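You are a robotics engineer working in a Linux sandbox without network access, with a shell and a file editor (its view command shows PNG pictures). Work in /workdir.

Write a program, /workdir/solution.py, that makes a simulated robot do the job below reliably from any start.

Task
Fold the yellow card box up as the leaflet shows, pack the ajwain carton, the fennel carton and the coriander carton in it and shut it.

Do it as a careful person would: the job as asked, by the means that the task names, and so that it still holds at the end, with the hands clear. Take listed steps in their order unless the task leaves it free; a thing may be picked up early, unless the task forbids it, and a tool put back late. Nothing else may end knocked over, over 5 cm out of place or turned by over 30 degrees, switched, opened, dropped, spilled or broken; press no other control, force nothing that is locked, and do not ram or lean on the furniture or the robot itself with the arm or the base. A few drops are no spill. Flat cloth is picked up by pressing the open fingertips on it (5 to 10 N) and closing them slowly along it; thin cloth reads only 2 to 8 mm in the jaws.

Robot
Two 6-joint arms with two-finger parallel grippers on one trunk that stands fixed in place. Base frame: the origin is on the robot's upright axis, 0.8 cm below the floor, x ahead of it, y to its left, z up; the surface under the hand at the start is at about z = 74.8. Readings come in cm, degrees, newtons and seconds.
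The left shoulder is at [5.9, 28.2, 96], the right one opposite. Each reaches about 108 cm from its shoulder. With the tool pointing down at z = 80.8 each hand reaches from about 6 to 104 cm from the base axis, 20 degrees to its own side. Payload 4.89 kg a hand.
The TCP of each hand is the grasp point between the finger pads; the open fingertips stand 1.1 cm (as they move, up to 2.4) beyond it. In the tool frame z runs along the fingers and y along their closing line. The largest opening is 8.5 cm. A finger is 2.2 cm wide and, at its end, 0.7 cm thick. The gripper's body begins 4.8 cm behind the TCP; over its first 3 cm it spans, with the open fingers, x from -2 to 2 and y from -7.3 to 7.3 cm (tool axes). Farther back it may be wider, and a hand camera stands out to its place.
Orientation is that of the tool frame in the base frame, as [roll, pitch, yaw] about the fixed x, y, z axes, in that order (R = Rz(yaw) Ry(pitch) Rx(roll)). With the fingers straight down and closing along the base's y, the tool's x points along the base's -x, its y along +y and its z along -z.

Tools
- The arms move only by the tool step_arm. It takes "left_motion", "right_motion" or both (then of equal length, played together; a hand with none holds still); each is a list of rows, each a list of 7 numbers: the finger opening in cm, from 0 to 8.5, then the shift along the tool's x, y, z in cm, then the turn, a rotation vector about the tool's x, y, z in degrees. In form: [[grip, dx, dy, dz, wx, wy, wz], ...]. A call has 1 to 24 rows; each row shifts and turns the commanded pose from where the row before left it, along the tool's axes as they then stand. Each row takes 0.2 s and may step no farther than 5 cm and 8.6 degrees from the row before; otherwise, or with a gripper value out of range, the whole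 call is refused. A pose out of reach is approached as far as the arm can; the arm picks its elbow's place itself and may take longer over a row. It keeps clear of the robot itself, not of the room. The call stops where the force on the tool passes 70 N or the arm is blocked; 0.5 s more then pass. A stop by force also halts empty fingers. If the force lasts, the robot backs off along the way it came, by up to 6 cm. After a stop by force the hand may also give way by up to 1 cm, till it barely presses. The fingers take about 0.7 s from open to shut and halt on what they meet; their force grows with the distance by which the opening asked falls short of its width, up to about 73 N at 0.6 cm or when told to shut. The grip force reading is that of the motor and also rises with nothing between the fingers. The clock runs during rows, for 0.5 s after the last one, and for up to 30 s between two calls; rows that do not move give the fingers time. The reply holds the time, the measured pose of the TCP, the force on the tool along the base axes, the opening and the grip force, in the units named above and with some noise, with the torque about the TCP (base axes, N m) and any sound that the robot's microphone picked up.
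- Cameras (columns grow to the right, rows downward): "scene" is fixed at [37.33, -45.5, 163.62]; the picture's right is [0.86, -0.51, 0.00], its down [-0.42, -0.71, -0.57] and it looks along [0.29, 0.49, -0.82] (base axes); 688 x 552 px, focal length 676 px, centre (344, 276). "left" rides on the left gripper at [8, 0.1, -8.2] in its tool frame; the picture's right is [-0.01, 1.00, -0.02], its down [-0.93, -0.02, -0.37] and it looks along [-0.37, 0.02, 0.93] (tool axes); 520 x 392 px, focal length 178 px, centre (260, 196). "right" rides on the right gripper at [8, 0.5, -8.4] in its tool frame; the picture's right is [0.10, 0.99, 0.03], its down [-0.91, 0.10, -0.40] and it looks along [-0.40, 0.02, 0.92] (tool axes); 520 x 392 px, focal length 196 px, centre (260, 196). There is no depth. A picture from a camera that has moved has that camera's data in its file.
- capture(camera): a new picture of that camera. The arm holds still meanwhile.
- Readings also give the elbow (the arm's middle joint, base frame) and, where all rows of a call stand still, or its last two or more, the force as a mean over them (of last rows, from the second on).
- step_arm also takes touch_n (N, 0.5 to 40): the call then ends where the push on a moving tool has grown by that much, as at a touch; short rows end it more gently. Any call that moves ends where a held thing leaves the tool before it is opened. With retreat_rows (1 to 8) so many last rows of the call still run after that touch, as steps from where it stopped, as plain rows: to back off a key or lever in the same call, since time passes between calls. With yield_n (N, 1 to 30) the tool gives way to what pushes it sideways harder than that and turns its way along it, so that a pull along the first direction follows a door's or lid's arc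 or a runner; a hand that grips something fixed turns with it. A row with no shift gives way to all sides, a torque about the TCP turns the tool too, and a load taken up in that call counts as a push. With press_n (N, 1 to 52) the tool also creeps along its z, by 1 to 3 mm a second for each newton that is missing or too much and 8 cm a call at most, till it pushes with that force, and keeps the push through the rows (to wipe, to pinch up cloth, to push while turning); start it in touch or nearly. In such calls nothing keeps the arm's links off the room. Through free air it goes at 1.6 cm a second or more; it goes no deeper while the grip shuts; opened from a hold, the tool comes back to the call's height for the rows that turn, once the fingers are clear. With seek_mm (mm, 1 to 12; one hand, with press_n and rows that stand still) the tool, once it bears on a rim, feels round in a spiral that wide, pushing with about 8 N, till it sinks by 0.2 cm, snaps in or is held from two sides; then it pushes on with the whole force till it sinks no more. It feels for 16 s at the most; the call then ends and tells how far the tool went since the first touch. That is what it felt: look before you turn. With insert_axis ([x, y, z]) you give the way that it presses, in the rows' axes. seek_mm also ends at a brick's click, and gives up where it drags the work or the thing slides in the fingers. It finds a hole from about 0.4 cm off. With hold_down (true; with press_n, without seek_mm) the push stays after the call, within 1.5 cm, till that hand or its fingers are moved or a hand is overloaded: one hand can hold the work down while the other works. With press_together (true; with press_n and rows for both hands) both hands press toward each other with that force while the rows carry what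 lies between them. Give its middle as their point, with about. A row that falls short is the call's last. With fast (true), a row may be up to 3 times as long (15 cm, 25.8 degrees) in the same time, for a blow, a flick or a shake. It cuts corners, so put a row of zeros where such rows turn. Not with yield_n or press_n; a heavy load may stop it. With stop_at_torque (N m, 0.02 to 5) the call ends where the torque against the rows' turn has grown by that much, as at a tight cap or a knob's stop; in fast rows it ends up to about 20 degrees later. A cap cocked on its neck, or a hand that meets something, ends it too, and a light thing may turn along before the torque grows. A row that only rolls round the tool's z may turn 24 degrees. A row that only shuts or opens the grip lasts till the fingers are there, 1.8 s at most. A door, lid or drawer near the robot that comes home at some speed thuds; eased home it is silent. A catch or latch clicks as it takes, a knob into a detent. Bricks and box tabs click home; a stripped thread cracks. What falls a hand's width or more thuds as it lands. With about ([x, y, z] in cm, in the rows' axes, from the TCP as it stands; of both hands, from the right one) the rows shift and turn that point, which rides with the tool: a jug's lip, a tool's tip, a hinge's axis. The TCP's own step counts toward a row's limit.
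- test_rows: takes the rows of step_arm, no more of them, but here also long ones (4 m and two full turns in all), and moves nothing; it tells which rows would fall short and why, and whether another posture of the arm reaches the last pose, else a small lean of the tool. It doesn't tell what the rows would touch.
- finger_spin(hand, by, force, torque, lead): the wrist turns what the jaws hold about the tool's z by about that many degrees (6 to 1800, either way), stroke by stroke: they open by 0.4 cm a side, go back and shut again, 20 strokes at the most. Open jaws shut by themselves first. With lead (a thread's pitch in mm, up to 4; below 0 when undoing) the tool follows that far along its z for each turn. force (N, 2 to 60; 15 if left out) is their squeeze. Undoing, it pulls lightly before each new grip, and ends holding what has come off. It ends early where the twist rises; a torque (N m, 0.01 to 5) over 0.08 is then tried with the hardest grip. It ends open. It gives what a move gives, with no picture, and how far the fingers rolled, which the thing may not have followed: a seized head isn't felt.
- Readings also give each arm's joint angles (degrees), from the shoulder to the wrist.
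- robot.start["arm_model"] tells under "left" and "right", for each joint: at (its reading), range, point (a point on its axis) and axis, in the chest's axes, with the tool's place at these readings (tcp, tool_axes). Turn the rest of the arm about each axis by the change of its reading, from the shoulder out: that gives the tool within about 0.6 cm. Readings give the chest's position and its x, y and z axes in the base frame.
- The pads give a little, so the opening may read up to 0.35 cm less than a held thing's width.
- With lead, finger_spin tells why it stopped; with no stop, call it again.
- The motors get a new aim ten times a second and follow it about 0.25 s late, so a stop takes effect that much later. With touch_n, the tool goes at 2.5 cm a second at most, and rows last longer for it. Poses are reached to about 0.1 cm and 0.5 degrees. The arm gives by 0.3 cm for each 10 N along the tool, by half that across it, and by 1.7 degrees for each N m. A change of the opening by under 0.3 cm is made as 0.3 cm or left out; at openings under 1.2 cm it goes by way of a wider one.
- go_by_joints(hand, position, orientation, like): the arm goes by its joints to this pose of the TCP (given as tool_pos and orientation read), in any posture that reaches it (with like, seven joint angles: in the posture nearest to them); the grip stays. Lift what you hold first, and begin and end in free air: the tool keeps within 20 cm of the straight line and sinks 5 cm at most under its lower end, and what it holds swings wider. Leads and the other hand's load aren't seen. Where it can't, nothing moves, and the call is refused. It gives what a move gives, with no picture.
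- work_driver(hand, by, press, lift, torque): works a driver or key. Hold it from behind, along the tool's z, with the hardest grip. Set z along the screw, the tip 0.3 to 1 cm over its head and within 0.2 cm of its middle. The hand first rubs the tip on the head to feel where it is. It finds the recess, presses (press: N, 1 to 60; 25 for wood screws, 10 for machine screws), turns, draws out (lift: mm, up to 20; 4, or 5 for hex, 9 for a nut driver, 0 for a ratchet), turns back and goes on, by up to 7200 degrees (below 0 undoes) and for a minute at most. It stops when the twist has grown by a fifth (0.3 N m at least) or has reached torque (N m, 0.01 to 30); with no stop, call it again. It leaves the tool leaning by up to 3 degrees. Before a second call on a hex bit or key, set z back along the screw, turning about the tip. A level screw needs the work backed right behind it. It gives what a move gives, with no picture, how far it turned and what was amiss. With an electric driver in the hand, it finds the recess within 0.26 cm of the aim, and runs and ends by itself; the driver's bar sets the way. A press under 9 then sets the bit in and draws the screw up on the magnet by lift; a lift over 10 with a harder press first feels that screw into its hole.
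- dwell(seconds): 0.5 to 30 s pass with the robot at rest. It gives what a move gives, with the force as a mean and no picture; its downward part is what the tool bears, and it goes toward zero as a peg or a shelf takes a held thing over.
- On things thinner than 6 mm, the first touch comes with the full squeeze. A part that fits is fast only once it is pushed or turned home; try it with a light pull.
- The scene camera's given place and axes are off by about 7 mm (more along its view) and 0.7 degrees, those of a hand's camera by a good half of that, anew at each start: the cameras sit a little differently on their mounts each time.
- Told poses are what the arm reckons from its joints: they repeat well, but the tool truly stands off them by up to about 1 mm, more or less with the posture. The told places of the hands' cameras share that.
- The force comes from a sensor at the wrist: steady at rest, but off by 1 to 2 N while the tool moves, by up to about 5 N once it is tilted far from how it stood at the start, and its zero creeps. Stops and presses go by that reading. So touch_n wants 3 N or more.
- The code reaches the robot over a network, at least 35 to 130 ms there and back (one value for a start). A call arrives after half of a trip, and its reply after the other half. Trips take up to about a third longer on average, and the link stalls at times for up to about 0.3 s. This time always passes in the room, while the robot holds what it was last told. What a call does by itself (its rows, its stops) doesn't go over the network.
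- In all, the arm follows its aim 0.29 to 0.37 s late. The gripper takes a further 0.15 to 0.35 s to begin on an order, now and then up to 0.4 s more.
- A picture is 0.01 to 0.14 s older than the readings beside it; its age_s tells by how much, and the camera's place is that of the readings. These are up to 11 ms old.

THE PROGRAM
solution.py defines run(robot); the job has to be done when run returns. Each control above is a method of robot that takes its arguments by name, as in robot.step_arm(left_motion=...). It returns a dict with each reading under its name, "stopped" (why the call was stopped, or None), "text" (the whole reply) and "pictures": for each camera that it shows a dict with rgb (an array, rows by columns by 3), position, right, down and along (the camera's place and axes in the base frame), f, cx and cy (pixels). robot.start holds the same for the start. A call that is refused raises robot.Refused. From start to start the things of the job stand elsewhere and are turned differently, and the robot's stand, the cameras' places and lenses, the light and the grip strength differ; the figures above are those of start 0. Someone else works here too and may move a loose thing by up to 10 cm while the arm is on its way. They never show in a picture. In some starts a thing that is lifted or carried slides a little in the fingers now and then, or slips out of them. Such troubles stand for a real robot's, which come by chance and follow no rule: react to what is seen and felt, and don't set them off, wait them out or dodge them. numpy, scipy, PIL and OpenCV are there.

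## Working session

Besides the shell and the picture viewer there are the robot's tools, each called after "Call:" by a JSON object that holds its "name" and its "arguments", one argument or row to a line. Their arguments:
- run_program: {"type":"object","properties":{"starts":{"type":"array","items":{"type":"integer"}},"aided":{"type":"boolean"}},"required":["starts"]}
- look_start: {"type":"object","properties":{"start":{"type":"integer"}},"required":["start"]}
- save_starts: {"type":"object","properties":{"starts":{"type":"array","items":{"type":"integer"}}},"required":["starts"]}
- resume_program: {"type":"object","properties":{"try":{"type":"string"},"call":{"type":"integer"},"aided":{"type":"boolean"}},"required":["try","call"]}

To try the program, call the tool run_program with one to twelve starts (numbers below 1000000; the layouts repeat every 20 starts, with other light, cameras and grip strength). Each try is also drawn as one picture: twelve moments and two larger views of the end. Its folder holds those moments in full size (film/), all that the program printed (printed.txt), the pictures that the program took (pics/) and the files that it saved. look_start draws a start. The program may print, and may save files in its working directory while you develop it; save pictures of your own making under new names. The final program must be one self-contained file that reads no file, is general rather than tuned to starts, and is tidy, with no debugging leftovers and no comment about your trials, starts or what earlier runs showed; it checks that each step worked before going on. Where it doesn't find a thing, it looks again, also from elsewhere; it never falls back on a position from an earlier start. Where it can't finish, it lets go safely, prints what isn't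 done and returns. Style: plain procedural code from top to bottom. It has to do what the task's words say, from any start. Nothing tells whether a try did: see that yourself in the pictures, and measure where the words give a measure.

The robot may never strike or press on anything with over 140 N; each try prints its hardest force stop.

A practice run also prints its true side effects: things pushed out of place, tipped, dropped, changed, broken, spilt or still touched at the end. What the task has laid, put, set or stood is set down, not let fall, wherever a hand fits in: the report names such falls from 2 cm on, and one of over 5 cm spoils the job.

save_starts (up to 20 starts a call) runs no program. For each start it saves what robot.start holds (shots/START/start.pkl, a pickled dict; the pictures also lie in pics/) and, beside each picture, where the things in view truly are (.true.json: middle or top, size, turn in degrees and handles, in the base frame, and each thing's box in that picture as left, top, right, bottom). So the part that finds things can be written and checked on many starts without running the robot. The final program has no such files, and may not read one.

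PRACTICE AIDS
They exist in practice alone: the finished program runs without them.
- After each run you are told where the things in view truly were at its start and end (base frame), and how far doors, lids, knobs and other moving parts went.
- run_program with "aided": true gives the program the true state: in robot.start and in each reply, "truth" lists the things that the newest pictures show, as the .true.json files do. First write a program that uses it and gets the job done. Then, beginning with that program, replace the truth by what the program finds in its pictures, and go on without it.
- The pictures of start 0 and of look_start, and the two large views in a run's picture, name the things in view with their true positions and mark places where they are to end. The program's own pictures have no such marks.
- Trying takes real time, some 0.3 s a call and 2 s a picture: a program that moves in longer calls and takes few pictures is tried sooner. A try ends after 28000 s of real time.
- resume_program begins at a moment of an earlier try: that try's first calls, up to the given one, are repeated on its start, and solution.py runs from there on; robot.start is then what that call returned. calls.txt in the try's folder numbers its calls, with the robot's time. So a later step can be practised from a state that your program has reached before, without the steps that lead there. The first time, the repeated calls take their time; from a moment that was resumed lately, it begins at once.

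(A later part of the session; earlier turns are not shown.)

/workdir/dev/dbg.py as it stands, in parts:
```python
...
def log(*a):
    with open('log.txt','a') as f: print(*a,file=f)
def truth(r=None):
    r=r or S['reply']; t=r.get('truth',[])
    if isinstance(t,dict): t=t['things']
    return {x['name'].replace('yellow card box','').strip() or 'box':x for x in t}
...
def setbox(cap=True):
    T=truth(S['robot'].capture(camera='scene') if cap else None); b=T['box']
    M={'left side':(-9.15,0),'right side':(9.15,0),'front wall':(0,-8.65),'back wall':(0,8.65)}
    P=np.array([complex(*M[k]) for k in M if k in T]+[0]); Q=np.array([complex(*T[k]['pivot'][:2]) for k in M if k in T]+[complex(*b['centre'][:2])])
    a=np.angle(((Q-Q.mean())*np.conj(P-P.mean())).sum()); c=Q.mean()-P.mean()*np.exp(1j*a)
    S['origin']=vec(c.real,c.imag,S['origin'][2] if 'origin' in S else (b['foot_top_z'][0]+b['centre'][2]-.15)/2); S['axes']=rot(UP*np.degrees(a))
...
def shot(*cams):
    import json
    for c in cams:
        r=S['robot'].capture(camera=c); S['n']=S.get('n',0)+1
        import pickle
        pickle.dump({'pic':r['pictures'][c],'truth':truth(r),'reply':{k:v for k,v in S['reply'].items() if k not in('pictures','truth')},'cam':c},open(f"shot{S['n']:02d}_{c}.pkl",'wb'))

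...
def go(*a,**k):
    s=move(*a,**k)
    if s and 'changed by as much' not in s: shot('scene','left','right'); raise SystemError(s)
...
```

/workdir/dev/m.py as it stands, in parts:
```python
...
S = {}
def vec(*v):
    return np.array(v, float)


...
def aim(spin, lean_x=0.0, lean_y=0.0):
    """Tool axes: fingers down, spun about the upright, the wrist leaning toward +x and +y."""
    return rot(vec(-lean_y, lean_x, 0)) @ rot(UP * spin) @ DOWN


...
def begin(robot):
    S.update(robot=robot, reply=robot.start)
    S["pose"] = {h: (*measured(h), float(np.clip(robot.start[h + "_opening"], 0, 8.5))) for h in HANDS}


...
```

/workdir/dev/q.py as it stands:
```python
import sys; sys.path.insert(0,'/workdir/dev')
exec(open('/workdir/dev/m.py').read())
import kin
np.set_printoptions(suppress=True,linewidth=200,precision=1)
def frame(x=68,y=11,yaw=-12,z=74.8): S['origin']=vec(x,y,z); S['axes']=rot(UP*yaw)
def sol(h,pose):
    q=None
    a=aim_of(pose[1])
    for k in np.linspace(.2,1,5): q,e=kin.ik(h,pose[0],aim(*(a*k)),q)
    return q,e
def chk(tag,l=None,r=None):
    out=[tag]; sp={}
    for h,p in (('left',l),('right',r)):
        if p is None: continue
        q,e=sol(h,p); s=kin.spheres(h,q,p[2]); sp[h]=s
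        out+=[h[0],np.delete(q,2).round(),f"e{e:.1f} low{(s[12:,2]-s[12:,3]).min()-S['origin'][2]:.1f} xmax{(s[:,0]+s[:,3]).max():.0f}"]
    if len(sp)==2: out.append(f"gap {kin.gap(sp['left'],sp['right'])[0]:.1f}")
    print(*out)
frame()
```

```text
truly, at the start (base frame, cm): yellow card box middle [78.1, 31.7, 73.9], turned -5.0 degrees; ajwain carton middle [65.8, 4.2, 74.8], turned -170.0 degrees; yellow card box inside top [78.1, 31.9, 74.0], turned -5.0 degrees; fennel carton middle [74.6, -16.0, 74.8], turned 174.0 degrees; coriander carton middle [76.5, 0.6, 74.8], turned -79.0 degrees; yellow card box left back ear middle [67.6, 43.7, 73.9], turned to 0.0 degrees (shut 90.0, open 0.0); yellow card box left side middle [66.6, 32.7, 73.9], turned to 0.0 degrees (shut 90.0, open 0.0); yellow card box left lid wing middle [69.5, 54.5, 73.9], turned to 0.0 degrees (shut 90.0, open 0.0); yellow card box back wall middle [79.1, 42.7, 73.9], turned to -0.0 degrees (shut 90.0, open 0.0); yellow card box lid middle [80.0, 53.3, 73.9], turned to 0.0 degrees (shut 90.0, open 0.0); yellow card box left front ear middle [65.6, 21.5, 73.9], turned to -0.0 degrees (shut 90.0, open 0.0); yellow card box lid flap middle [80.9, 63.3, 73.9], turned to 0.0 degrees (shut 90.0, open 0.0); yellow card box front wall middle [77.1, 20.7, 73.9], turned to -0.0 degrees (shut 90.0, open 0.0); yellow card box right back ear middle [90.6, 41.7, 73.9], turned to 0.0 degrees (shut 90.0, open 0.0); yellow card box right lid wing middle [90.5, 52.7, 73.9], turned to 0.0 degrees (shut 90.0, open 0.0); yellow card box right side middle [89.6, 30.7, 73.9], turned to 0.0 degrees (shut 90.0, open 0.0)
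truly, at the end (base frame, cm): yellow card box middle [76.9, 37.1, 73.9], turned -1.0 degrees; ajwain carton middle [65.8, 4.2, 74.8], turned -170.0 degrees; yellow card box inside top [76.9, 37.3, 74.0], turned -1.0 degrees; fennel carton middle [74.6, -16.0, 74.8], turned 174.0 degrees; coriander carton middle [76.5, 0.6, 74.8], turned -79.0 degrees; yellow card box back wall middle [77.0, 48.2, 73.9], turned to -0.0 degrees (shut 90.0, open 0.0); yellow card box left back ear middle [65.5, 48.3, 73.9], turned to 0.0 degrees (shut 90.0, open 0.0); yellow card box right back ear middle [88.6, 47.9, 73.9], turned to 0.0 degrees (shut 90.0, open 0.0); yellow card box left side middle [65.3, 37.3, 73.9], turned to 0.0 degrees (shut 90.0, open 0.0); yellow card box right side middle [88.4, 36.9, 73.9], turned to 0.0 degrees (shut 90.0, open 0.0); yellow card box lid middle [77.2, 58.7, 73.9], turned to 0.0 degrees (shut 90.0, open 0.0); yellow card box front wall middle [76.7, 26.0, 73.9], turned to 0.0 degrees (shut 90.0, open 0.0); yellow card box left lid wing middle [66.7, 59.2, 73.9], turned to 0.0 degrees (shut 90.0, open 0.0); yellow card box right lid wing middle [87.8, 58.9, 73.9], turned to 0.0 degrees (shut 90.0, open 0.0); yellow card box wall top middle [76.7, 23.3, 73.9], turned to 0.0 degrees (shut 90.0, open 0.0); yellow card box left front ear middle [65.2, 26.0, 73.9], turned to 0.0 degrees (shut 90.0, open 0.0)
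truly, parts that move: yellow card box left back ear turns from 90 (shut) to 0 (open) degrees: 0 at the start, 0 to 0 on the way, 0 at the end; yellow card box left side turns from 90 (shut) to 0 (open) degrees: 0 at the start, 0 to 0 on the way, 0 at the end; yellow card box left lid wing turns from 90 (shut) to 0 (open) degrees: 0 at the start, 0 to 0 on the way, 0 at the end; yellow card box back wall turns from 90 (shut) to 0 (open) degrees: -0 at the start, -0 to -0 on the way, -0 at the end; yellow card box lid turns from 90 (shut) to 0 (open) degrees: 0 at the start, 0 to 0 on the way, 0 at the end; yellow card box left front ear turns from 90 (shut) to 0 (open) degrees: -0 at the start, -0 to -0 on the way, 0 at the end; yellow card box lid flap turns from 90 (shut) to 0 (open) degrees: 0 at the start, 0 to 0 on the way, 0 at the end; yellow card box front wall turns from 90 (shut) to 0 (open) degrees: -0 at the start, -0 to -0 on the way, 0 at the end

start 17: the program ran to its end; ended at 42 s after 29 calls; force stops 0; side effects: none; picture: runs/036_start17/film.png
truly, at the start (base frame, cm): yellow card box middle [72.4, -8.7, 73.7], turned -8.0 degrees; ajwain carton middle [61.3, -45.5, 74.6], turned 78.0 degrees; yellow card box inside top [72.4, -8.5, 73.8], turned -8.0 degrees; fennel carton middle [51.1, -30.0, 74.6], turned 80.0 degrees; coriander carton middle [50.8, -45.6, 74.6], turned 51.0 degrees; yellow card box left back ear middle [62.6, 3.9, 73.7], turned to 0.0 degrees (shut 90.0, open 0.0); yellow card box left side middle [61.0, -7.0, 73.7], turned to 0.0 degrees (shut 90.0, open 0.0); yellow card box left lid wing middle [65.1, 14.6, 73.7], turned to 0.0 degrees (shut 90.0, open 0.0); yellow card box back wall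 middle [74.0, 2.3, 73.7], turned to -0.0 degrees (shut 90.0, open 0.0); yellow card box left front ear middle [59.3, -18.1, 73.7], turned to -0.0 degrees (shut 90.0, open 0.0); yellow card box lid middle [75.5, 12.7, 73.7], turned to 0.0 degrees (shut 90.0, open 0.0); yellow card box front wall middle [70.8, -19.6, 73.7], turned to -0.0 degrees (shut 90.0, open 0.0); yellow card box wall top middle [70.4, -22.4, 73.7], turned to -0.0 degrees (shut 90.0, open 0.0); yellow card box inner wall middle [70.0, -25.0, 73.7], turned to 0.0 degrees (shut 90.0, open 0.0); yellow card box right back ear middle [85.4, 0.6, 73.7], turned to 0.0 degrees (shut 90.0, open 0.0); yellow card box right side middle [83.8, -10.4, 73.7], turned to 0.0 degrees (shut 90.0, open 0.0)
truly, at the end (base frame, cm): yellow card box middle [72.4, -8.7, 73.7], turned -8.0 degrees; ajwain carton middle [61.3, -45.4, 74.6], turned 78.0 degrees; yellow card box inside top [72.4, -8.5, 73.8], turned -8.0 degrees; fennel carton middle [51.1, -30.0, 74.6], turned 80.0 degrees; coriander carton middle [50.8, -45.6, 74.6], turned 51.0 degrees; yellow card box back wall middle [74.0, 2.3, 73.7], turned to -0.0 degrees (shut 90.0, open 0.0); yellow card box left back ear middle [62.6, 3.9, 73.7], turned to 0.0 degrees (shut 90.0, open 0.0); yellow card box lid middle [75.5, 12.7, 73.7], turned to 0.0 degrees (shut 90.0, open 0.0); yellow card box left lid wing middle [65.1, 14.6, 73.7], turned to 0.0 degrees (shut 90.0, open 0.0); yellow card box right back ear middle [85.4, 0.6, 73.7], turned to 0.0 degrees (shut 90.0, open 0.0); yellow card box left side middle [60.9, -7.0, 73.7], turned to 0.0 degrees (shut 90.0, open 0.0); yellow card box right lid wing middle [86.0, 11.5, 73.7], turned to 0.0 degrees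 (shut 90.0, open 0.0); yellow card box right side middle [83.8, -10.3, 73.7], turned to 0.0 degrees (shut 90.0, open 0.0); yellow card box left front ear middle [59.3, -18.1, 73.7], turned to -0.0 degrees (shut 90.0, open 0.0); yellow card box lid flap middle [77.0, 22.7, 73.7], turned to 0.0 degrees (shut 90.0, open 0.0); yellow card box front wall middle [70.8, -19.6, 73.7], turned to 0.0 degrees (shut 90.0, open 0.0)
truly, parts that move: yellow card box left back ear turns from 90 (shut) to 0 (open) degrees: 0 at the start, 0 to 0 on the way, 0 at the end; yellow card box left side turns from 90 (shut) to 0 (open) degrees: 0 at the start, 0 to 0 on the way, 0 at the end; yellow card box left lid wing turns from 90 (shut) to 0 (open) degrees: 0 at the start, 0 to 0 on the way, 0 at the end; yellow card box back wall turns from 90 (shut) to 0 (open) degrees: -0 at the start, -0 to -0 on the way, -0 at the end; yellow card box left front ear turns from 90 (shut) to 0 (open) degrees: -0 at the start, -0 to -0 on the way, -0 at the end; yellow card box lid turns from 90 (shut) to 0 (open) degrees: 0 at the start, 0 to 0 on the way, 0 at the end; yellow card box front wall turns from 90 (shut) to 0 (open) degrees: -0 at the start, -0 to -0 on the way, 0 at the end; yellow card box wall top turns from 90 (shut) to 0 (open) degrees: -0 at the start, -0 to -0 on the way, -0 at the end

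start 27: the program ran to its end; ended at 39 s after 29 calls; force stops 0; side effects: none; picture: runs/036_start27/film.png
truly, at the start (base frame, cm): yellow card box middle [68.3, 8.0, 74.8], turned -17.0 degrees; ajwain carton middle [50.0, -15.7, 75.7], turned -168.0 degrees; yellow card box inside top [68.4, 8.2, 74.9], turned -17.0 degrees; fennel carton middle [57.3, -42.6, 75.7], turned -62.0 degrees; coriander carton middle [64.8, -33.4, 75.7], turned -177.0 degrees; yellow card box left back ear middle [60.5, 22.0, 74.8], turned to 0.0 degrees (shut 90.0, open 0.0); yellow card box left side middle [57.3, 11.4, 74.8], turned to 0.0 degrees (shut 90.0, open 0.0); yellow card box back wall middle [71.6, 18.6, 74.8], turned to -0.0 degrees (shut 90.0, open 0.0); yellow card box left lid wing middle [64.7, 32.1, 74.8], turned to 0.0 degrees (shut 90.0, open 0.0); yellow card box lid middle [74.7, 28.7, 74.8], turned to 0.0 degrees (shut 90.0, open 0.0); yellow card box left front ear middle [54.0, 0.7, 74.8], turned to -0.0 degrees (shut 90.0, open 0.0); yellow card box right back ear middle [82.6, 15.2, 74.8], turned to 0.0 degrees (shut 90.0, open 0.0); yellow card box front wall middle [65.1, -2.6, 74.8], turned to -0.0 degrees (shut 90.0, open 0.0); yellow card box right side middle [79.4, 4.6, 74.8], turned to 0.0 degrees (shut 90.0, open 0.0); yellow card box lid flap middle [77.6, 38.4, 74.8], turned to 0.0 degrees (shut 90.0, open 0.0); yellow card box right lid wing middle [84.9, 25.9, 74.8], turned to 0.0 degrees (shut 90.0, open 0.0)
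truly, at the end (base frame, cm): yellow card box middle [67.2, 13.2, 74.8], turned -13.0 degrees; ajwain carton middle [50.0, -15.7, 75.7], turned -168.0 degrees; yellow card box inside top [67.2, 13.4, 74.9], turned -13.0 degrees; fennel carton middle [57.3, -42.6, 75.7], turned -62.0 degrees; coriander carton middle [64.8, -33.4, 75.7], turned -177.0 degrees; yellow card box back wall middle [69.7, 24.0, 74.8], turned to -0.0 degrees (shut 90.0, open 0.0); yellow card box left back ear middle [58.4, 26.5, 74.8], turned to 0.0 degrees (shut 90.0, open 0.0); yellow card box right back ear middle [80.9, 21.3, 74.8], turned to 0.0 degrees (shut 90.0, open 0.0); yellow card box left side middle [55.9, 15.8, 74.8], turned to 0.0 degrees (shut 90.0, open 0.0); yellow card box right side middle [78.4, 10.6, 74.8], turned to 0.0 degrees (shut 90.0, open 0.0); yellow card box lid middle [72.0, 34.3, 74.8], turned to 0.0 degrees (shut 90.0, open 0.0); yellow card box front wall middle [64.7, 2.4, 74.8], turned to 0.0 degrees (shut 90.0, open 0.0); yellow card box left lid wing middle [61.8, 36.9, 74.8], turned to 0.0 degrees (shut 90.0, open 0.0); yellow card box right lid wing middle [82.4, 32.2, 74.8], turned to 0.0 degrees (shut 90.0, open 0.0); yellow card box wall top middle [64.0, -0.3, 74.8], turned to -0.0 degrees (shut 90.0, open 0.0); yellow card box left front ear middle [53.4, 4.8, 74.8], turned to 0.0 degrees (shut 90.0, open 0.0)
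truly, parts that move: yellow card box left back ear turns from 90 (shut) to 0 (open) degrees: 0 at the start, 0 to 0 on the way, 0 at the end; yellow card box left side turns from 90 (shut) to 0 (open) degrees: 0 at the start, 0 to 0 on the way, 0 at the end; yellow card box back wall turns from 90 (shut) to 0 (open) degrees: -0 at the start, -0 to -0 on the way, -0 at the end; yellow card box left lid wing turns from 90 (shut) to 0 (open) degrees: 0 at the start, 0 to 0 on the way, 0 at the end; yellow card box lid turns from 90 (shut) to 0 (open) degrees: 0 at the start, 0 to 0 on the way, 0 at the end; yellow card box left front ear turns from 90 (shut) to 0 (open) degrees: -0 at the start, -0 to -0 on the way, 0 at the end; yellow card box right back ear turns from 90 (shut) to 0 (open) degrees: 0 at the start, 0 to 0 on the way, 0 at the end; yellow card box front wall turns from 90 (shut) to 0 (open) degrees: -0 at the start, -0 to -0 on the way, 0 at the end

start 31: the program ran to its end; ended at 38 s after 28 calls; force stops 0; side effects: sb ajwain broken; picture: runs/036_start31/film.png
truly, at the start (base frame, cm): yellow card box middle [60.5, 13.1, 74.9], turned -177.0 degrees; ajwain carton middle [77.3, -26.3, 76.0], turned 26.0 degrees; yellow card box inside top [60.5, 12.9, 75.1], turned -177.0 degrees; fennel carton middle [56.8, -31.1, 76.0], turned -112.0 degrees; coriander carton middle [41.3, -34.1, 76.0], turned -66.0 degrees; yellow card box front wall middle [59.8, 24.1, 74.9], turned to -0.0 degrees (shut 90.0, open 0.0); yellow card box wall top middle [59.7, 26.8, 74.9], turned to -0.0 degrees (shut 90.0, open 0.0); yellow card box inner wall middle [59.5, 29.5, 74.9], turned to 0.0 degrees (shut 90.0, open 0.0); yellow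 card box right front ear middle [48.3, 23.6, 74.9], turned to -0.0 degrees (shut 90.0, open 0.0); yellow card box right side middle [48.9, 12.4, 74.9], turned to 0.0 degrees (shut 90.0, open 0.0); yellow card box left front ear middle [71.3, 25.0, 74.9], turned to -0.0 degrees (shut 90.0, open 0.0); yellow card box left side middle [72.0, 13.8, 74.9], turned to 0.0 degrees (shut 90.0, open 0.0); yellow card box back wall middle [61.2, 2.0, 74.9], turned to -0.0 degrees (shut 90.0, open 0.0); yellow card box right back ear middle [49.6, 1.4, 74.9], turned to 0.0 degrees (shut 90.0, open 0.0); yellow card box left back ear middle [72.7, 2.8, 74.9], turned to 0.0 degrees (shut 90.0, open 0.0); yellow card box lid flap middle [62.4, -18.6, 74.9], turned to 0.0 degrees (shut 90.0, open 0.0)
truly, at the end (base frame, cm): yellow card box middle [58.0, 18.5, 74.9], turned -171.0 degrees; ajwain carton middle [77.3, -26.3, 76.0], turned 26.0 degrees; yellow card box inside top [58.1, 18.4, 75.1], turned -171.0 degrees; fennel carton middle [56.8, -31.1, 76.0], turned -112.0 degrees; coriander carton middle [41.3, -34.1, 76.0], turned -66.0 degrees; yellow card box back wall middle [59.7, 7.6, 74.9], turned to -0.0 degrees (shut 90.0, open 0.0); yellow card box right back ear middle [48.3, 5.9, 74.9], turned to 0.0 degrees (shut 90.0, open 0.0); yellow card box right side middle [46.6, 16.8, 74.9], turned to 0.0 degrees (shut 90.0, open 0.0); yellow card box left back ear middle [71.1, 9.4, 74.9], turned to 0.0 degrees (shut 90.0, open 0.0); yellow card box left side middle [69.5, 20.3, 74.9], turned to 0.0 degrees (shut 90.0, open 0.0); yellow card box lid middle [61.3, -2.9, 74.9], turned to 0.0 degrees (shut 90.0, open 0.0); yellow card box front wall middle [56.4, 29.5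, 74.9], turned to 0.0 degrees (shut 90.0, open 0.0); yellow card box wall top middle [55.9, 32.2, 74.9], turned to -0.0 degrees (shut 90.0, open 0.0); yellow card box right lid wing middle [50.9, -4.8, 74.9], turned to 0.0 degrees (shut 90.0, open 0.0); yellow card box left lid wing middle [71.8, -1.6, 74.9], turned to 0.0 degrees (shut 90.0, open 0.0); yellow card box right front ear middle [44.9, 27.9, 74.9], turned to 0.0 degrees (shut 90.0, open 0.0)
truly, parts that move: yellow card box front wall turns from 90 (shut) to 0 (open) degrees: -0 at the start, -0 to -0 on the way, 0 at the end; yellow card box wall top turns from 90 (shut) to 0 (open) degrees: -0 at the start, -0 to -0 on the way, -0 at the end; yellow card box inner wall turns from 90 (shut) to 0 (open) degrees: 0 at the start, 0 to 0 on the way, -0 at the end; yellow card box right front ear turns from 90 (shut) to 0 (open) degrees: -0 at the start, -0 to -0 on the way, 0 at the end; yellow card box right side turns from 90 (shut) to 0 (open) degrees: 0 at the start, 0 to 0 on the way, 0 at the end; yellow card box left front ear turns from 90 (shut) to 0 (open) degrees: -0 at the start, -0 to -0 on the way, 0 at the end; yellow card box left side turns from 90 (shut) to 0 (open) degrees: 0 at the start, 0 to 0 on the way, 0 at the end; yellow card box back wall turns from 90 (shut) to 0 (open) degrees: -0 at the start, -0 to -0 on the way, -0 at the end
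```

```bash
cd /workdir; for d in $(ls -d runs/* | tail -12); do echo $d; cut -c1-200 $d/log.txt; done
```

```text
runs/036_start12
{'name': 'ajwain carton', 'centre': [50.8, -30.3, 74.9], 'size': [10.3, 4.3, 2.1], 'yaw': -144.0, 'tilt': 0, 'foot_top_z': [73.9, 76.0]}
0.7 5.01 0.1
0.4 4.71 0.0
0.1 4.41 0.3
-0.2 4.29 11.1
-0.5 4.23 46.1
up 4.23 45.5 [ 0.22  0.89 -0.05] {'name': 'ajwain carton', 'centre': [50.8, -30.4, 79.1], 'size': [10.3, 4.3, 2.1], 'yaw': -144.0, 'tilt': 0, 'foot_top_z': [78.0, 80.1]}
26.7 touch l [-0.01 -0.    0.35] g7.0 [0.2 0.2 1.3]  | [-0.  -7.3  0.1] -5
29.6 dragged 0.0 l [0.11 7.2  0.32] g7.1 [ 0.7 -3.   9.3]  | [ 0.2 -0.5  0.1] -1
32.9 seen l [ 0.07  0.01 14.06] g8.5 [-0.3 -0.  -0.5]  | [ 0.1 -0.4  0.1] -1
runs/036_start17
{'name': 'ajwain carton', 'centre': [61.3, -45.5, 74.6], 'size': [9.3, 3.9, 2.2], 'yaw': 78.0, 'tilt': 0, 'foot_top_z': [73.5, 75.7]}
0.7 4.64 0.1
0.4 4.32 0.1
0.1 4.04 0.0
-0.2 3.88 7.3
-0.5 3.84 19.8
up 3.84 20.7 [ 0.05 -0.48 -0.58] {'name': 'ajwain carton', 'centre': [61.3, -45.4, 78.8], 'size': [9.3, 3.9, 2.2], 'yaw': 78.0, 'tilt': 0, 'foot_top_z': [77.7, 79.9]}
29.9 touch l [0.02 0.03 0.35] g7.0 [-0.1 -0.4  1.4]  | [ 0.  -7.3  0.2] -8
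32.9 dragged -3.0 l [0.18 6.97 0.34] g7.2 [ 3.3 -7.6  9.4]  | [ 1.7 -5.9  0.2] -8
STOP stopped in row 1 (left hand): the held thing left the tool; the comman
37.2 seen l [ 0.03  0.05 14.05] g8.5 [-0.1 -0.2 -0.3]  | [ 1.7 -5.9  0.2] -8
runs/036_start20
{'name': 'ajwain carton', 'centre': [63.7, -15.2, 75.9], 'size': [8.9, 3.8, 2.2], 'yaw': 126.0, 'tilt': 0, 'foot_top_z': [74.8, 76.9]}
0.7 4.51 0.1
0.4 4.23 0.0
0.1 3.92 0.0
-0.2 3.71 6.5
-0.5 3.53 15.2
up 3.53 14.8 [ 0.03  0.61 -0.57] {'name': 'ajwain carton', 'centre': [63.7, -15.2, 80.0], 'size': [8.9, 3.8, 2.2], 'yaw': 126.0, 'tilt': 0, 'foot_top_z': [79.0, 81.1]}
33.5 touch l [ 0.01 -0.03  0.35] g7.0 [ 0.2 -0.6  0.6]  | [ 0.  -7.3  0.1] -12
36.5 dragged -7.0 l [0.1  7.23 0.33] g7.1 [ 0.8 -2.4  9.1]  | [ 0.1 -0.5  0.1] -8
39.8 seen l [ 0.07 -0.04 14.07] g8.5 [-0.2 -0.5 -0.4]  | [ 0.1 -0.4  0.1] -8
runs/036_start24
{'name': 'ajwain carton', 'centre': [53.3, -6.6, 75.6], 'size': [9.1, 3.8, 2.3], 'yaw': 34.0, 'tilt': 0, 'foot_top_z': [74.4, 76.7]}
0.7 4.51 0.1
0.4 4.23 0.0
0.1 3.92 0.0
-0.2 3.81 8.5
up 3.81 8.6 [ 0.2   0.05 -0.89] {'name': 'ajwain carton', 'centre': [53.2, -6.6, 79.8], 'size': [9.1, 3.8, 2.3], 'yaw': 34.0, 'tilt': 0, 'foot_top_z': [78.6, 81.0]}
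25.1 touch l [-0.04  0.04  0.35] g7.0 [1.3 0.5 1.1]  | [-0.  -7.3  0.1] 57
27.9 dragged 22.0 l [0.13 7.18 0.26] g7.1 [-0.1 -1.8  8.8]  | [ 1.6 -0.8  0.1] 37
31.1 seen l [ 0.1  -0.01 14.05] g8.5 [-0.   1.7  0. ]  | [ 1.6 -0.8  0.1] 37
runs/036_start27
{'name': 'ajwain carton', 'centre': [50.0, -15.7, 75.7], 'size': [10.2, 4.3, 2.1], 'yaw': -168.0, 'tilt': 0, 'foot_top_z': [74.6, 76.7]}
0.7 5.0 0.0
0.4 4.72 0.0
0.1 4.41 0.0
-0.2 4.23 4.4
-0.5 4.03 14.5
up 4.03 14.5 [ 0.03 -0.26 -0.58] {'name': 'ajwain carton', 'centre': [50.0, -15.7, 79.9], 'size': [10.2, 4.3, 2.1], 'yaw': -168.0, 'tilt': 0, 'foot_top_z': [78.8, 80.9]}
27.4 touch l [-0.02  0.01  0.32] g7.0 [0.1 0.3 1.5]  | [-0.  -7.4  0.2] -17
30.4 dragged -12.0 l [0.21 7.24 0.25] g7.1 [ 1.  -3.1  9.4]  | [ 0.4 -0.7  0.2] -13
STOP stopped in row 1 (left hand): the held thing left the tool; the comman
34.4 seen l [-0.06 -0.01 14.01] g8.5 [0.2 0.  0. ]  | [ 0.4 -0.6  0.2] -13
runs/036_start28
{'name': 'ajwain carton', 'centre': [72.4, -4.1, 74.8], 'size': [8.9, 3.7, 2.4], 'yaw': 128.0, 'tilt': 0, 'foot_top_z': [73.6, 75.9]}
0.7 4.4 0.1
0.4 4.12 0.1
0.1 3.8 0.1
-0.2 3.73 8.7
up 3.73 8.4 [-0.44  0.38 -0.34] {'name': 'ajwain carton', 'centre': [72.4, -4.1, 78.9], 'size': [8.9, 3.7, 2.4], 'yaw': 128.0, 'tilt': 0, 'foot_top_z': [77.8, 80.1]}
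28.5 touch l [-0.04 -0.05  0.35] g7.0 [ 0.6 -0.2  1.3]  | [-0.  -7.3  0.1] 58
31.4 dragged 23.0 l [0.05 7.13 0.29] g7.1 [-0.2 -7.6  9.6]  | [ 3.7 -4.9  0.1] 58
34.5 seen l [-0.06 -0.01 14.01] g8.5 [ 0.3  0.6 -0.5]  | [ 3.7 -4.9  0.1] 58
runs/036_start3
{'name': 'ajwain carton', 'centre': [57.1, -14.6, 75.8], 'size': [9.5, 4.0, 2.4], 'yaw': 77.0, 'tilt': 0, 'foot_top_z': [74.7, 77.0]}
0.7 4.83 7.6
0.4 4.64 8.3
0.1 4.41 10.2
-0.2 4.03 11.8
up 3.8 0.1 [-1.12  0.17 -0.32] {'name': 'ajwain carton', 'centre': [56.8, -19.3, 75.8], 'size': [9.5, 4.0, 2.4], 'yaw': 78.0, 'tilt': 0, 'foot_top_z': [74.7, 77.0]}
23.8 touch l [-0.01 -0.    0.31] g7.0 [-0.5 -0.2  0.9]  | [-0.  -7.3  0.1] 4
26.7 dragged 9.0 l [0.07 7.26 0.27] g7.1 [-0.  -2.2  9.8]  | [ 0.1 -0.4  0.1] 8
STOP stopped in row 1 (left hand): the held thing left the tool; the comman
30.9 seen l [ 0.02  0.05 14.01] g8.5 [-0.5 -0.1 -0.3]  | [ 0.1 -0.4  0.1] 9
runs/036_start30
{'name': 'fennel carton', 'centre': [72.5, -0.8, 75.4], 'size': [9.6, 4.1, 2.1], 'yaw': -70.0, 'tilt': 0, 'foot_top_z': [74.3, 76.4]}
0.7 4.84 0.0
0.4 4.51 0.1
0.1 4.2 0.1
-0.2 4.03 4.1
up 4.03 4.5 [ 0.09  0.47 -0.66] {'name': 'fennel carton', 'centre': [72.4, -0.8, 79.6], 'size': [9.6, 4.1, 2.1], 'yaw': -70.0, 'tilt': 0, 'foot_top_z': [78.5, 80.7]}
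31.3 touch l [ 0.01 -0.    0.27] g7.0 [ 0.2 -0.2  1.3]  | [ 0.  -7.4  0.1] 5
34.3 dragged 10.0 l [0.04 7.26 0.25] g7.1 [ 0.9 -3.8  8.7]  | [ 0.  -1.2  0.1] 8
37.7 seen l [ 0.06 -0.02 14.04] g8.5 [ 0.1  0.1 -0.7]  | [-0.1 -1.2  0.1] 8
runs/036_start31
{'name': 'ajwain carton', 'centre': [77.3, -26.3, 76.0], 'size': [9.1, 3.8, 2.3], 'yaw': 26.0, 'tilt': 0, 'foot_top_z': [74.8, 77.1]}
0.7 4.51 0.1
0.4 4.24 0.0
0.1 3.92 0.1
-0.2 3.71 2.7
TEXT ['heard: crack']
-0.5 3.36 4.2
up 3.36 4.9 [ 0.   -0.76 -0.21] {'name': 'ajwain carton', 'centre': [77.2, -26.3, 80.1], 'size': [9.1, 3.8, 2.3], 'yaw': 26.0, 'tilt': 0, 'foot_top_z': [78.9, 81.2]}
27.4 touch l [0.04 0.01 0.37] g7.0 [0.5 0.4 1.4]  | [-0.  -7.4  0.1] -177
30.4 dragged -172.0 l [-0.13  7.45  0.3 ] g7.1 [ 0.   2.9 10.1]  | [-0.1  0.6  0.1] -171
33.7 seen l [ 0.05  0.01 13.99] g8.5 [ 1.2  0.6 -0.6]  | [-0.1  0.5  0.1] -171
runs/036_start33
{'name': 'fennel carton', 'centre': [62.5, -9.9, 75.3], 'size': [9.7, 4.1, 2.3], 'yaw': 26.0, 'tilt': 0, 'foot_top_z': [74.1, 76.4]}
0.7 4.83 0.0
0.4 4.52 0.2
0.1 4.25 0.0
TEXT ['heard: crack']
-0.2 3.67 0.1
-0.5 3.6 0.0
up 3.6 0.1 [ 0.33  0.22 -0.6 ] {'name': 'fennel carton', 'centre': [62.5, -10.0, 75.3], 'size': [9.7, 4.1, 2.3], 'yaw': 26.0, 'tilt': 0, 'foot_top_z': [74.1, 76.4]}
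25.3 touch l [-0.01  0.06  0.34] g7.0 [ 0.4 -0.6  0.2]  | [ 0.  -7.3  0.2] -24
28.2 dragged -19.0 l [0.2  7.23 0.3 ] g7.1 [ 1.8 -3.5  8.4]  | [ 0.7 -1.3  0.2] -21
31.4 seen l [ 0.05  0.06 14.04] g8.5 [-0.2 -0.7 -0.9]  | [ 0.7 -1.3  0.2] -21
runs/036_start35
{'name': 'fennel carton', 'centre': [73.6, -10.9, 75.8], 'size': [9.4, 3.9, 2.2], 'yaw': -6.0, 'tilt': 0, 'foot_top_z': [74.7, 76.9]}
0.7 4.64 0.0
0.4 4.33 0.1
0.1 4.03 0.2
-0.2 3.89 5.4
up 3.89 5.1 [ 0.58  0.28 -0.55] {'name': 'fennel carton', 'centre': [73.6, -11.0, 80.0], 'size': [9.4, 3.9, 2.2], 'yaw': -6.0, 'tilt': 0, 'foot_top_z': [78.9, 81.1]}
27.8 touch l [ 0.06 -0.02  0.33] g7.0 [0.1 0.  0.5]  | [ 0.  -7.4  0.2] 36
30.8 dragged 1.0 l [0.04 7.2  0.3 ] g7.1 [ 1.4 -4.1  9.4]  | [ 2.8 -1.3  0.2] 25
STOP stopped in row 1 (left hand): the held thing left the tool; the comman
35.1 seen l [-0.02  0.   13.99] g8.5 [0.5 0.1 0.1]  | [ 2.7 -1.3  0.2] 25
runs/036_start36
{'name': 'ajwain carton', 'centre': [65.8, 4.2, 74.8], 'size': [9.1, 3.8, 2.1], 'yaw': -170.0, 'tilt': 0, 'foot_top_z': [73.7, 75.8]}
0.7 4.52 0.1
0.4 4.2 0.1
0.1 3.93 0.0
-0.2 3.76 6.8
-0.5 3.49 14.1
up 3.49 14.1 [ 0.64 -0.26 -0.31] {'name': 'ajwain carton', 'centre': [65.8, 4.2, 78.9], 'size': [9.1, 3.8, 2.1], 'yaw': -170.0, 'tilt': 0, 'foot_top_z': [77.9, 79.9]}
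26.2 touch l [-0.02 -0.02  0.38] g7.0 [-0.2  0.1  1.1]  | [-0.  -7.4  0.2] -5
29.1 dragged 0.0 l [0.1  7.24 0.34] g7.1 [ 0.3 -3.3 10.5]  | [ 0.1 -0.7  0.2] -1
32.3 seen l [-0.01 -0.1  14.05] g8.5 [-0.3  0.3  0. ]  | [ 0.1 -0.6  0.2] -1
```

```bash
cd /workdir
sed -n 1,30p runs/036_start33/calls.txt | cut -c1-200; python3 - <<'E'
import pickle,cv2,numpy as np
ims=[]
for s in (33,31,12):
    for n in (7,8):
        d=pickle.load(open(f'runs/036_start{s}/shot{n:02d}_right.pkl','rb')); ims.append(cv2.resize(d['pic']['rgb'][:,:,::-1],(650,490)))
cv2.imwrite('v/a.png',np.vstack([np.hstack(ims[0::2]),np.hstack(ims[1::2])]))
E
```

```text
1 0.1 s capture
2 0.1 s capture
3 1.5 s step_arm
4 1.5 s capture
5 1.6 s capture
6 4.1 s step_arm
7 4.2 s capture
8 4.3 s capture
9 6.3 s step_arm
10 6.4 s capture
11 7.7 s step_arm
12 9.2 s step_arm
13 10.7 s step_arm
14 12.2 s step_arm
15 13.8 s step_arm
16 14.7 s step_arm
17 15.6 s step_arm
18 15.6 s capture
19 17.3 s dwell
20 20.6 s step_arm
21 23.3 s step_arm
22 25.3 s step_arm
23 28.2 s step_arm
24 29.1 s step_arm
25 31.4 s step_arm
26 31.5 s capture
27 35.7 s step_arm
28 35.8 s capture
```

View /workdir/v/a.png

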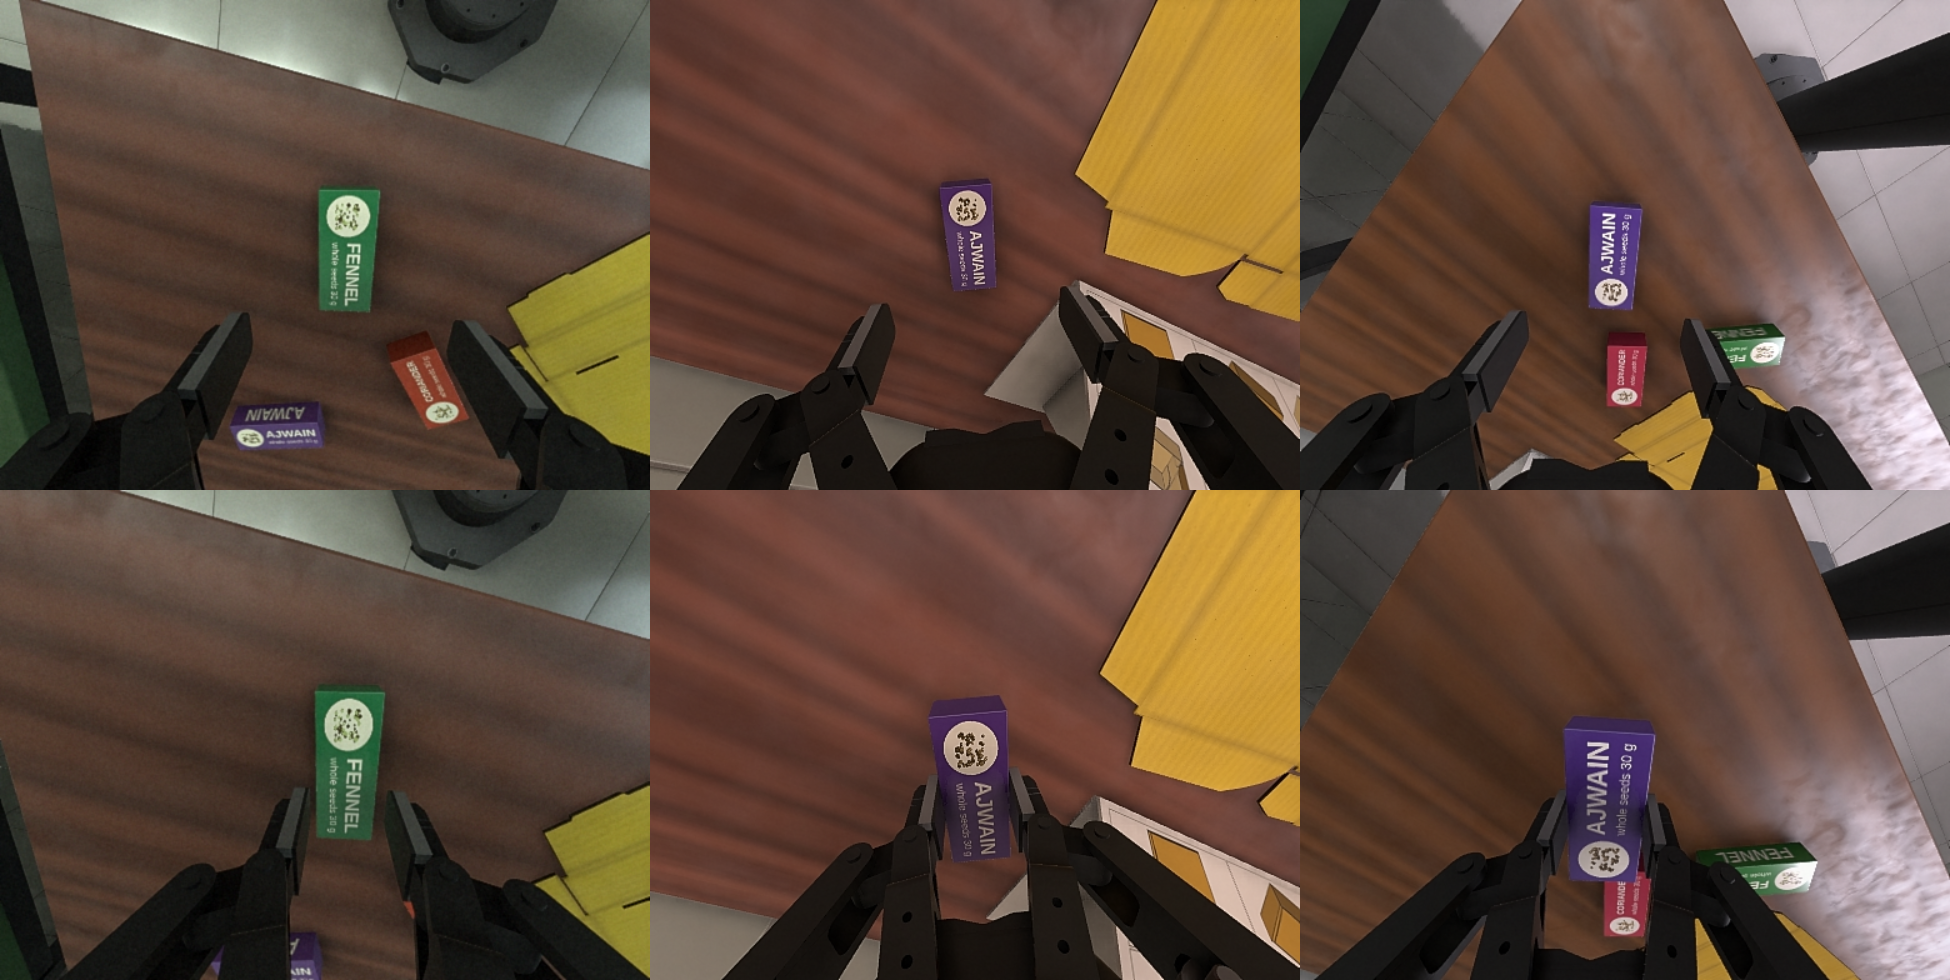

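```bash
cd /workdir && cat > dev/e27.py <<'E'
def run(robot):
    begin(robot); setbox(False)
    z=S['origin'][2]
    T=truth()
    go({'left':[(vec(55,45,105),aim(0),8.5)]})
    for i,k in enumerate(('fennel carton','ajwain carton','coriander carton')):
        c=T[k]; spin=(c['yaw']+90)%180-90; w=c['size'][1]; h=(.8,.8,.25)[i]
        pose=lambda h,g:(vec(*c['centre'][:2],z+h+2.2),aim(spin),g)
        go({'right':[pose(9,8.5)]}); shot('right'); go({'right':[pose(4,w+2)]}); c=truth()[k]; spin=(c['yaw']-spin+90)%180-90+spin
        go({'right':[pose(4,w+2),pose(h,w+2),pose(h,w+.8)]}); out=[]
        for d in (0,.05,.1,.15,.2,.3,.4,.5,.7):
            if i==1: go({'right':[pose(h,w-d+.8)]}); 
            else: go({'right':[pose(h,w+1.5)]})
            if i==1 and d<.35: go({'right':[pose(h,w-d+.4)]})
            go({'right':[pose(h,w-d)]}); out.append(f"{d}:{w-S['reply']['right_opening']:.2f}/{S['reply']['right_finger_force']:.0f}")
            if 'crack' in S['reply']['text']: break
        log(k,w,*out)
        go({'right':[pose(h,w+2),pose(9,w+2)]})
    go({'right':[(vec(50,-50,110),aim(0,-80,0),8.5)]}); shot('right')
E
./mk e27
```

```text
(no output)
```

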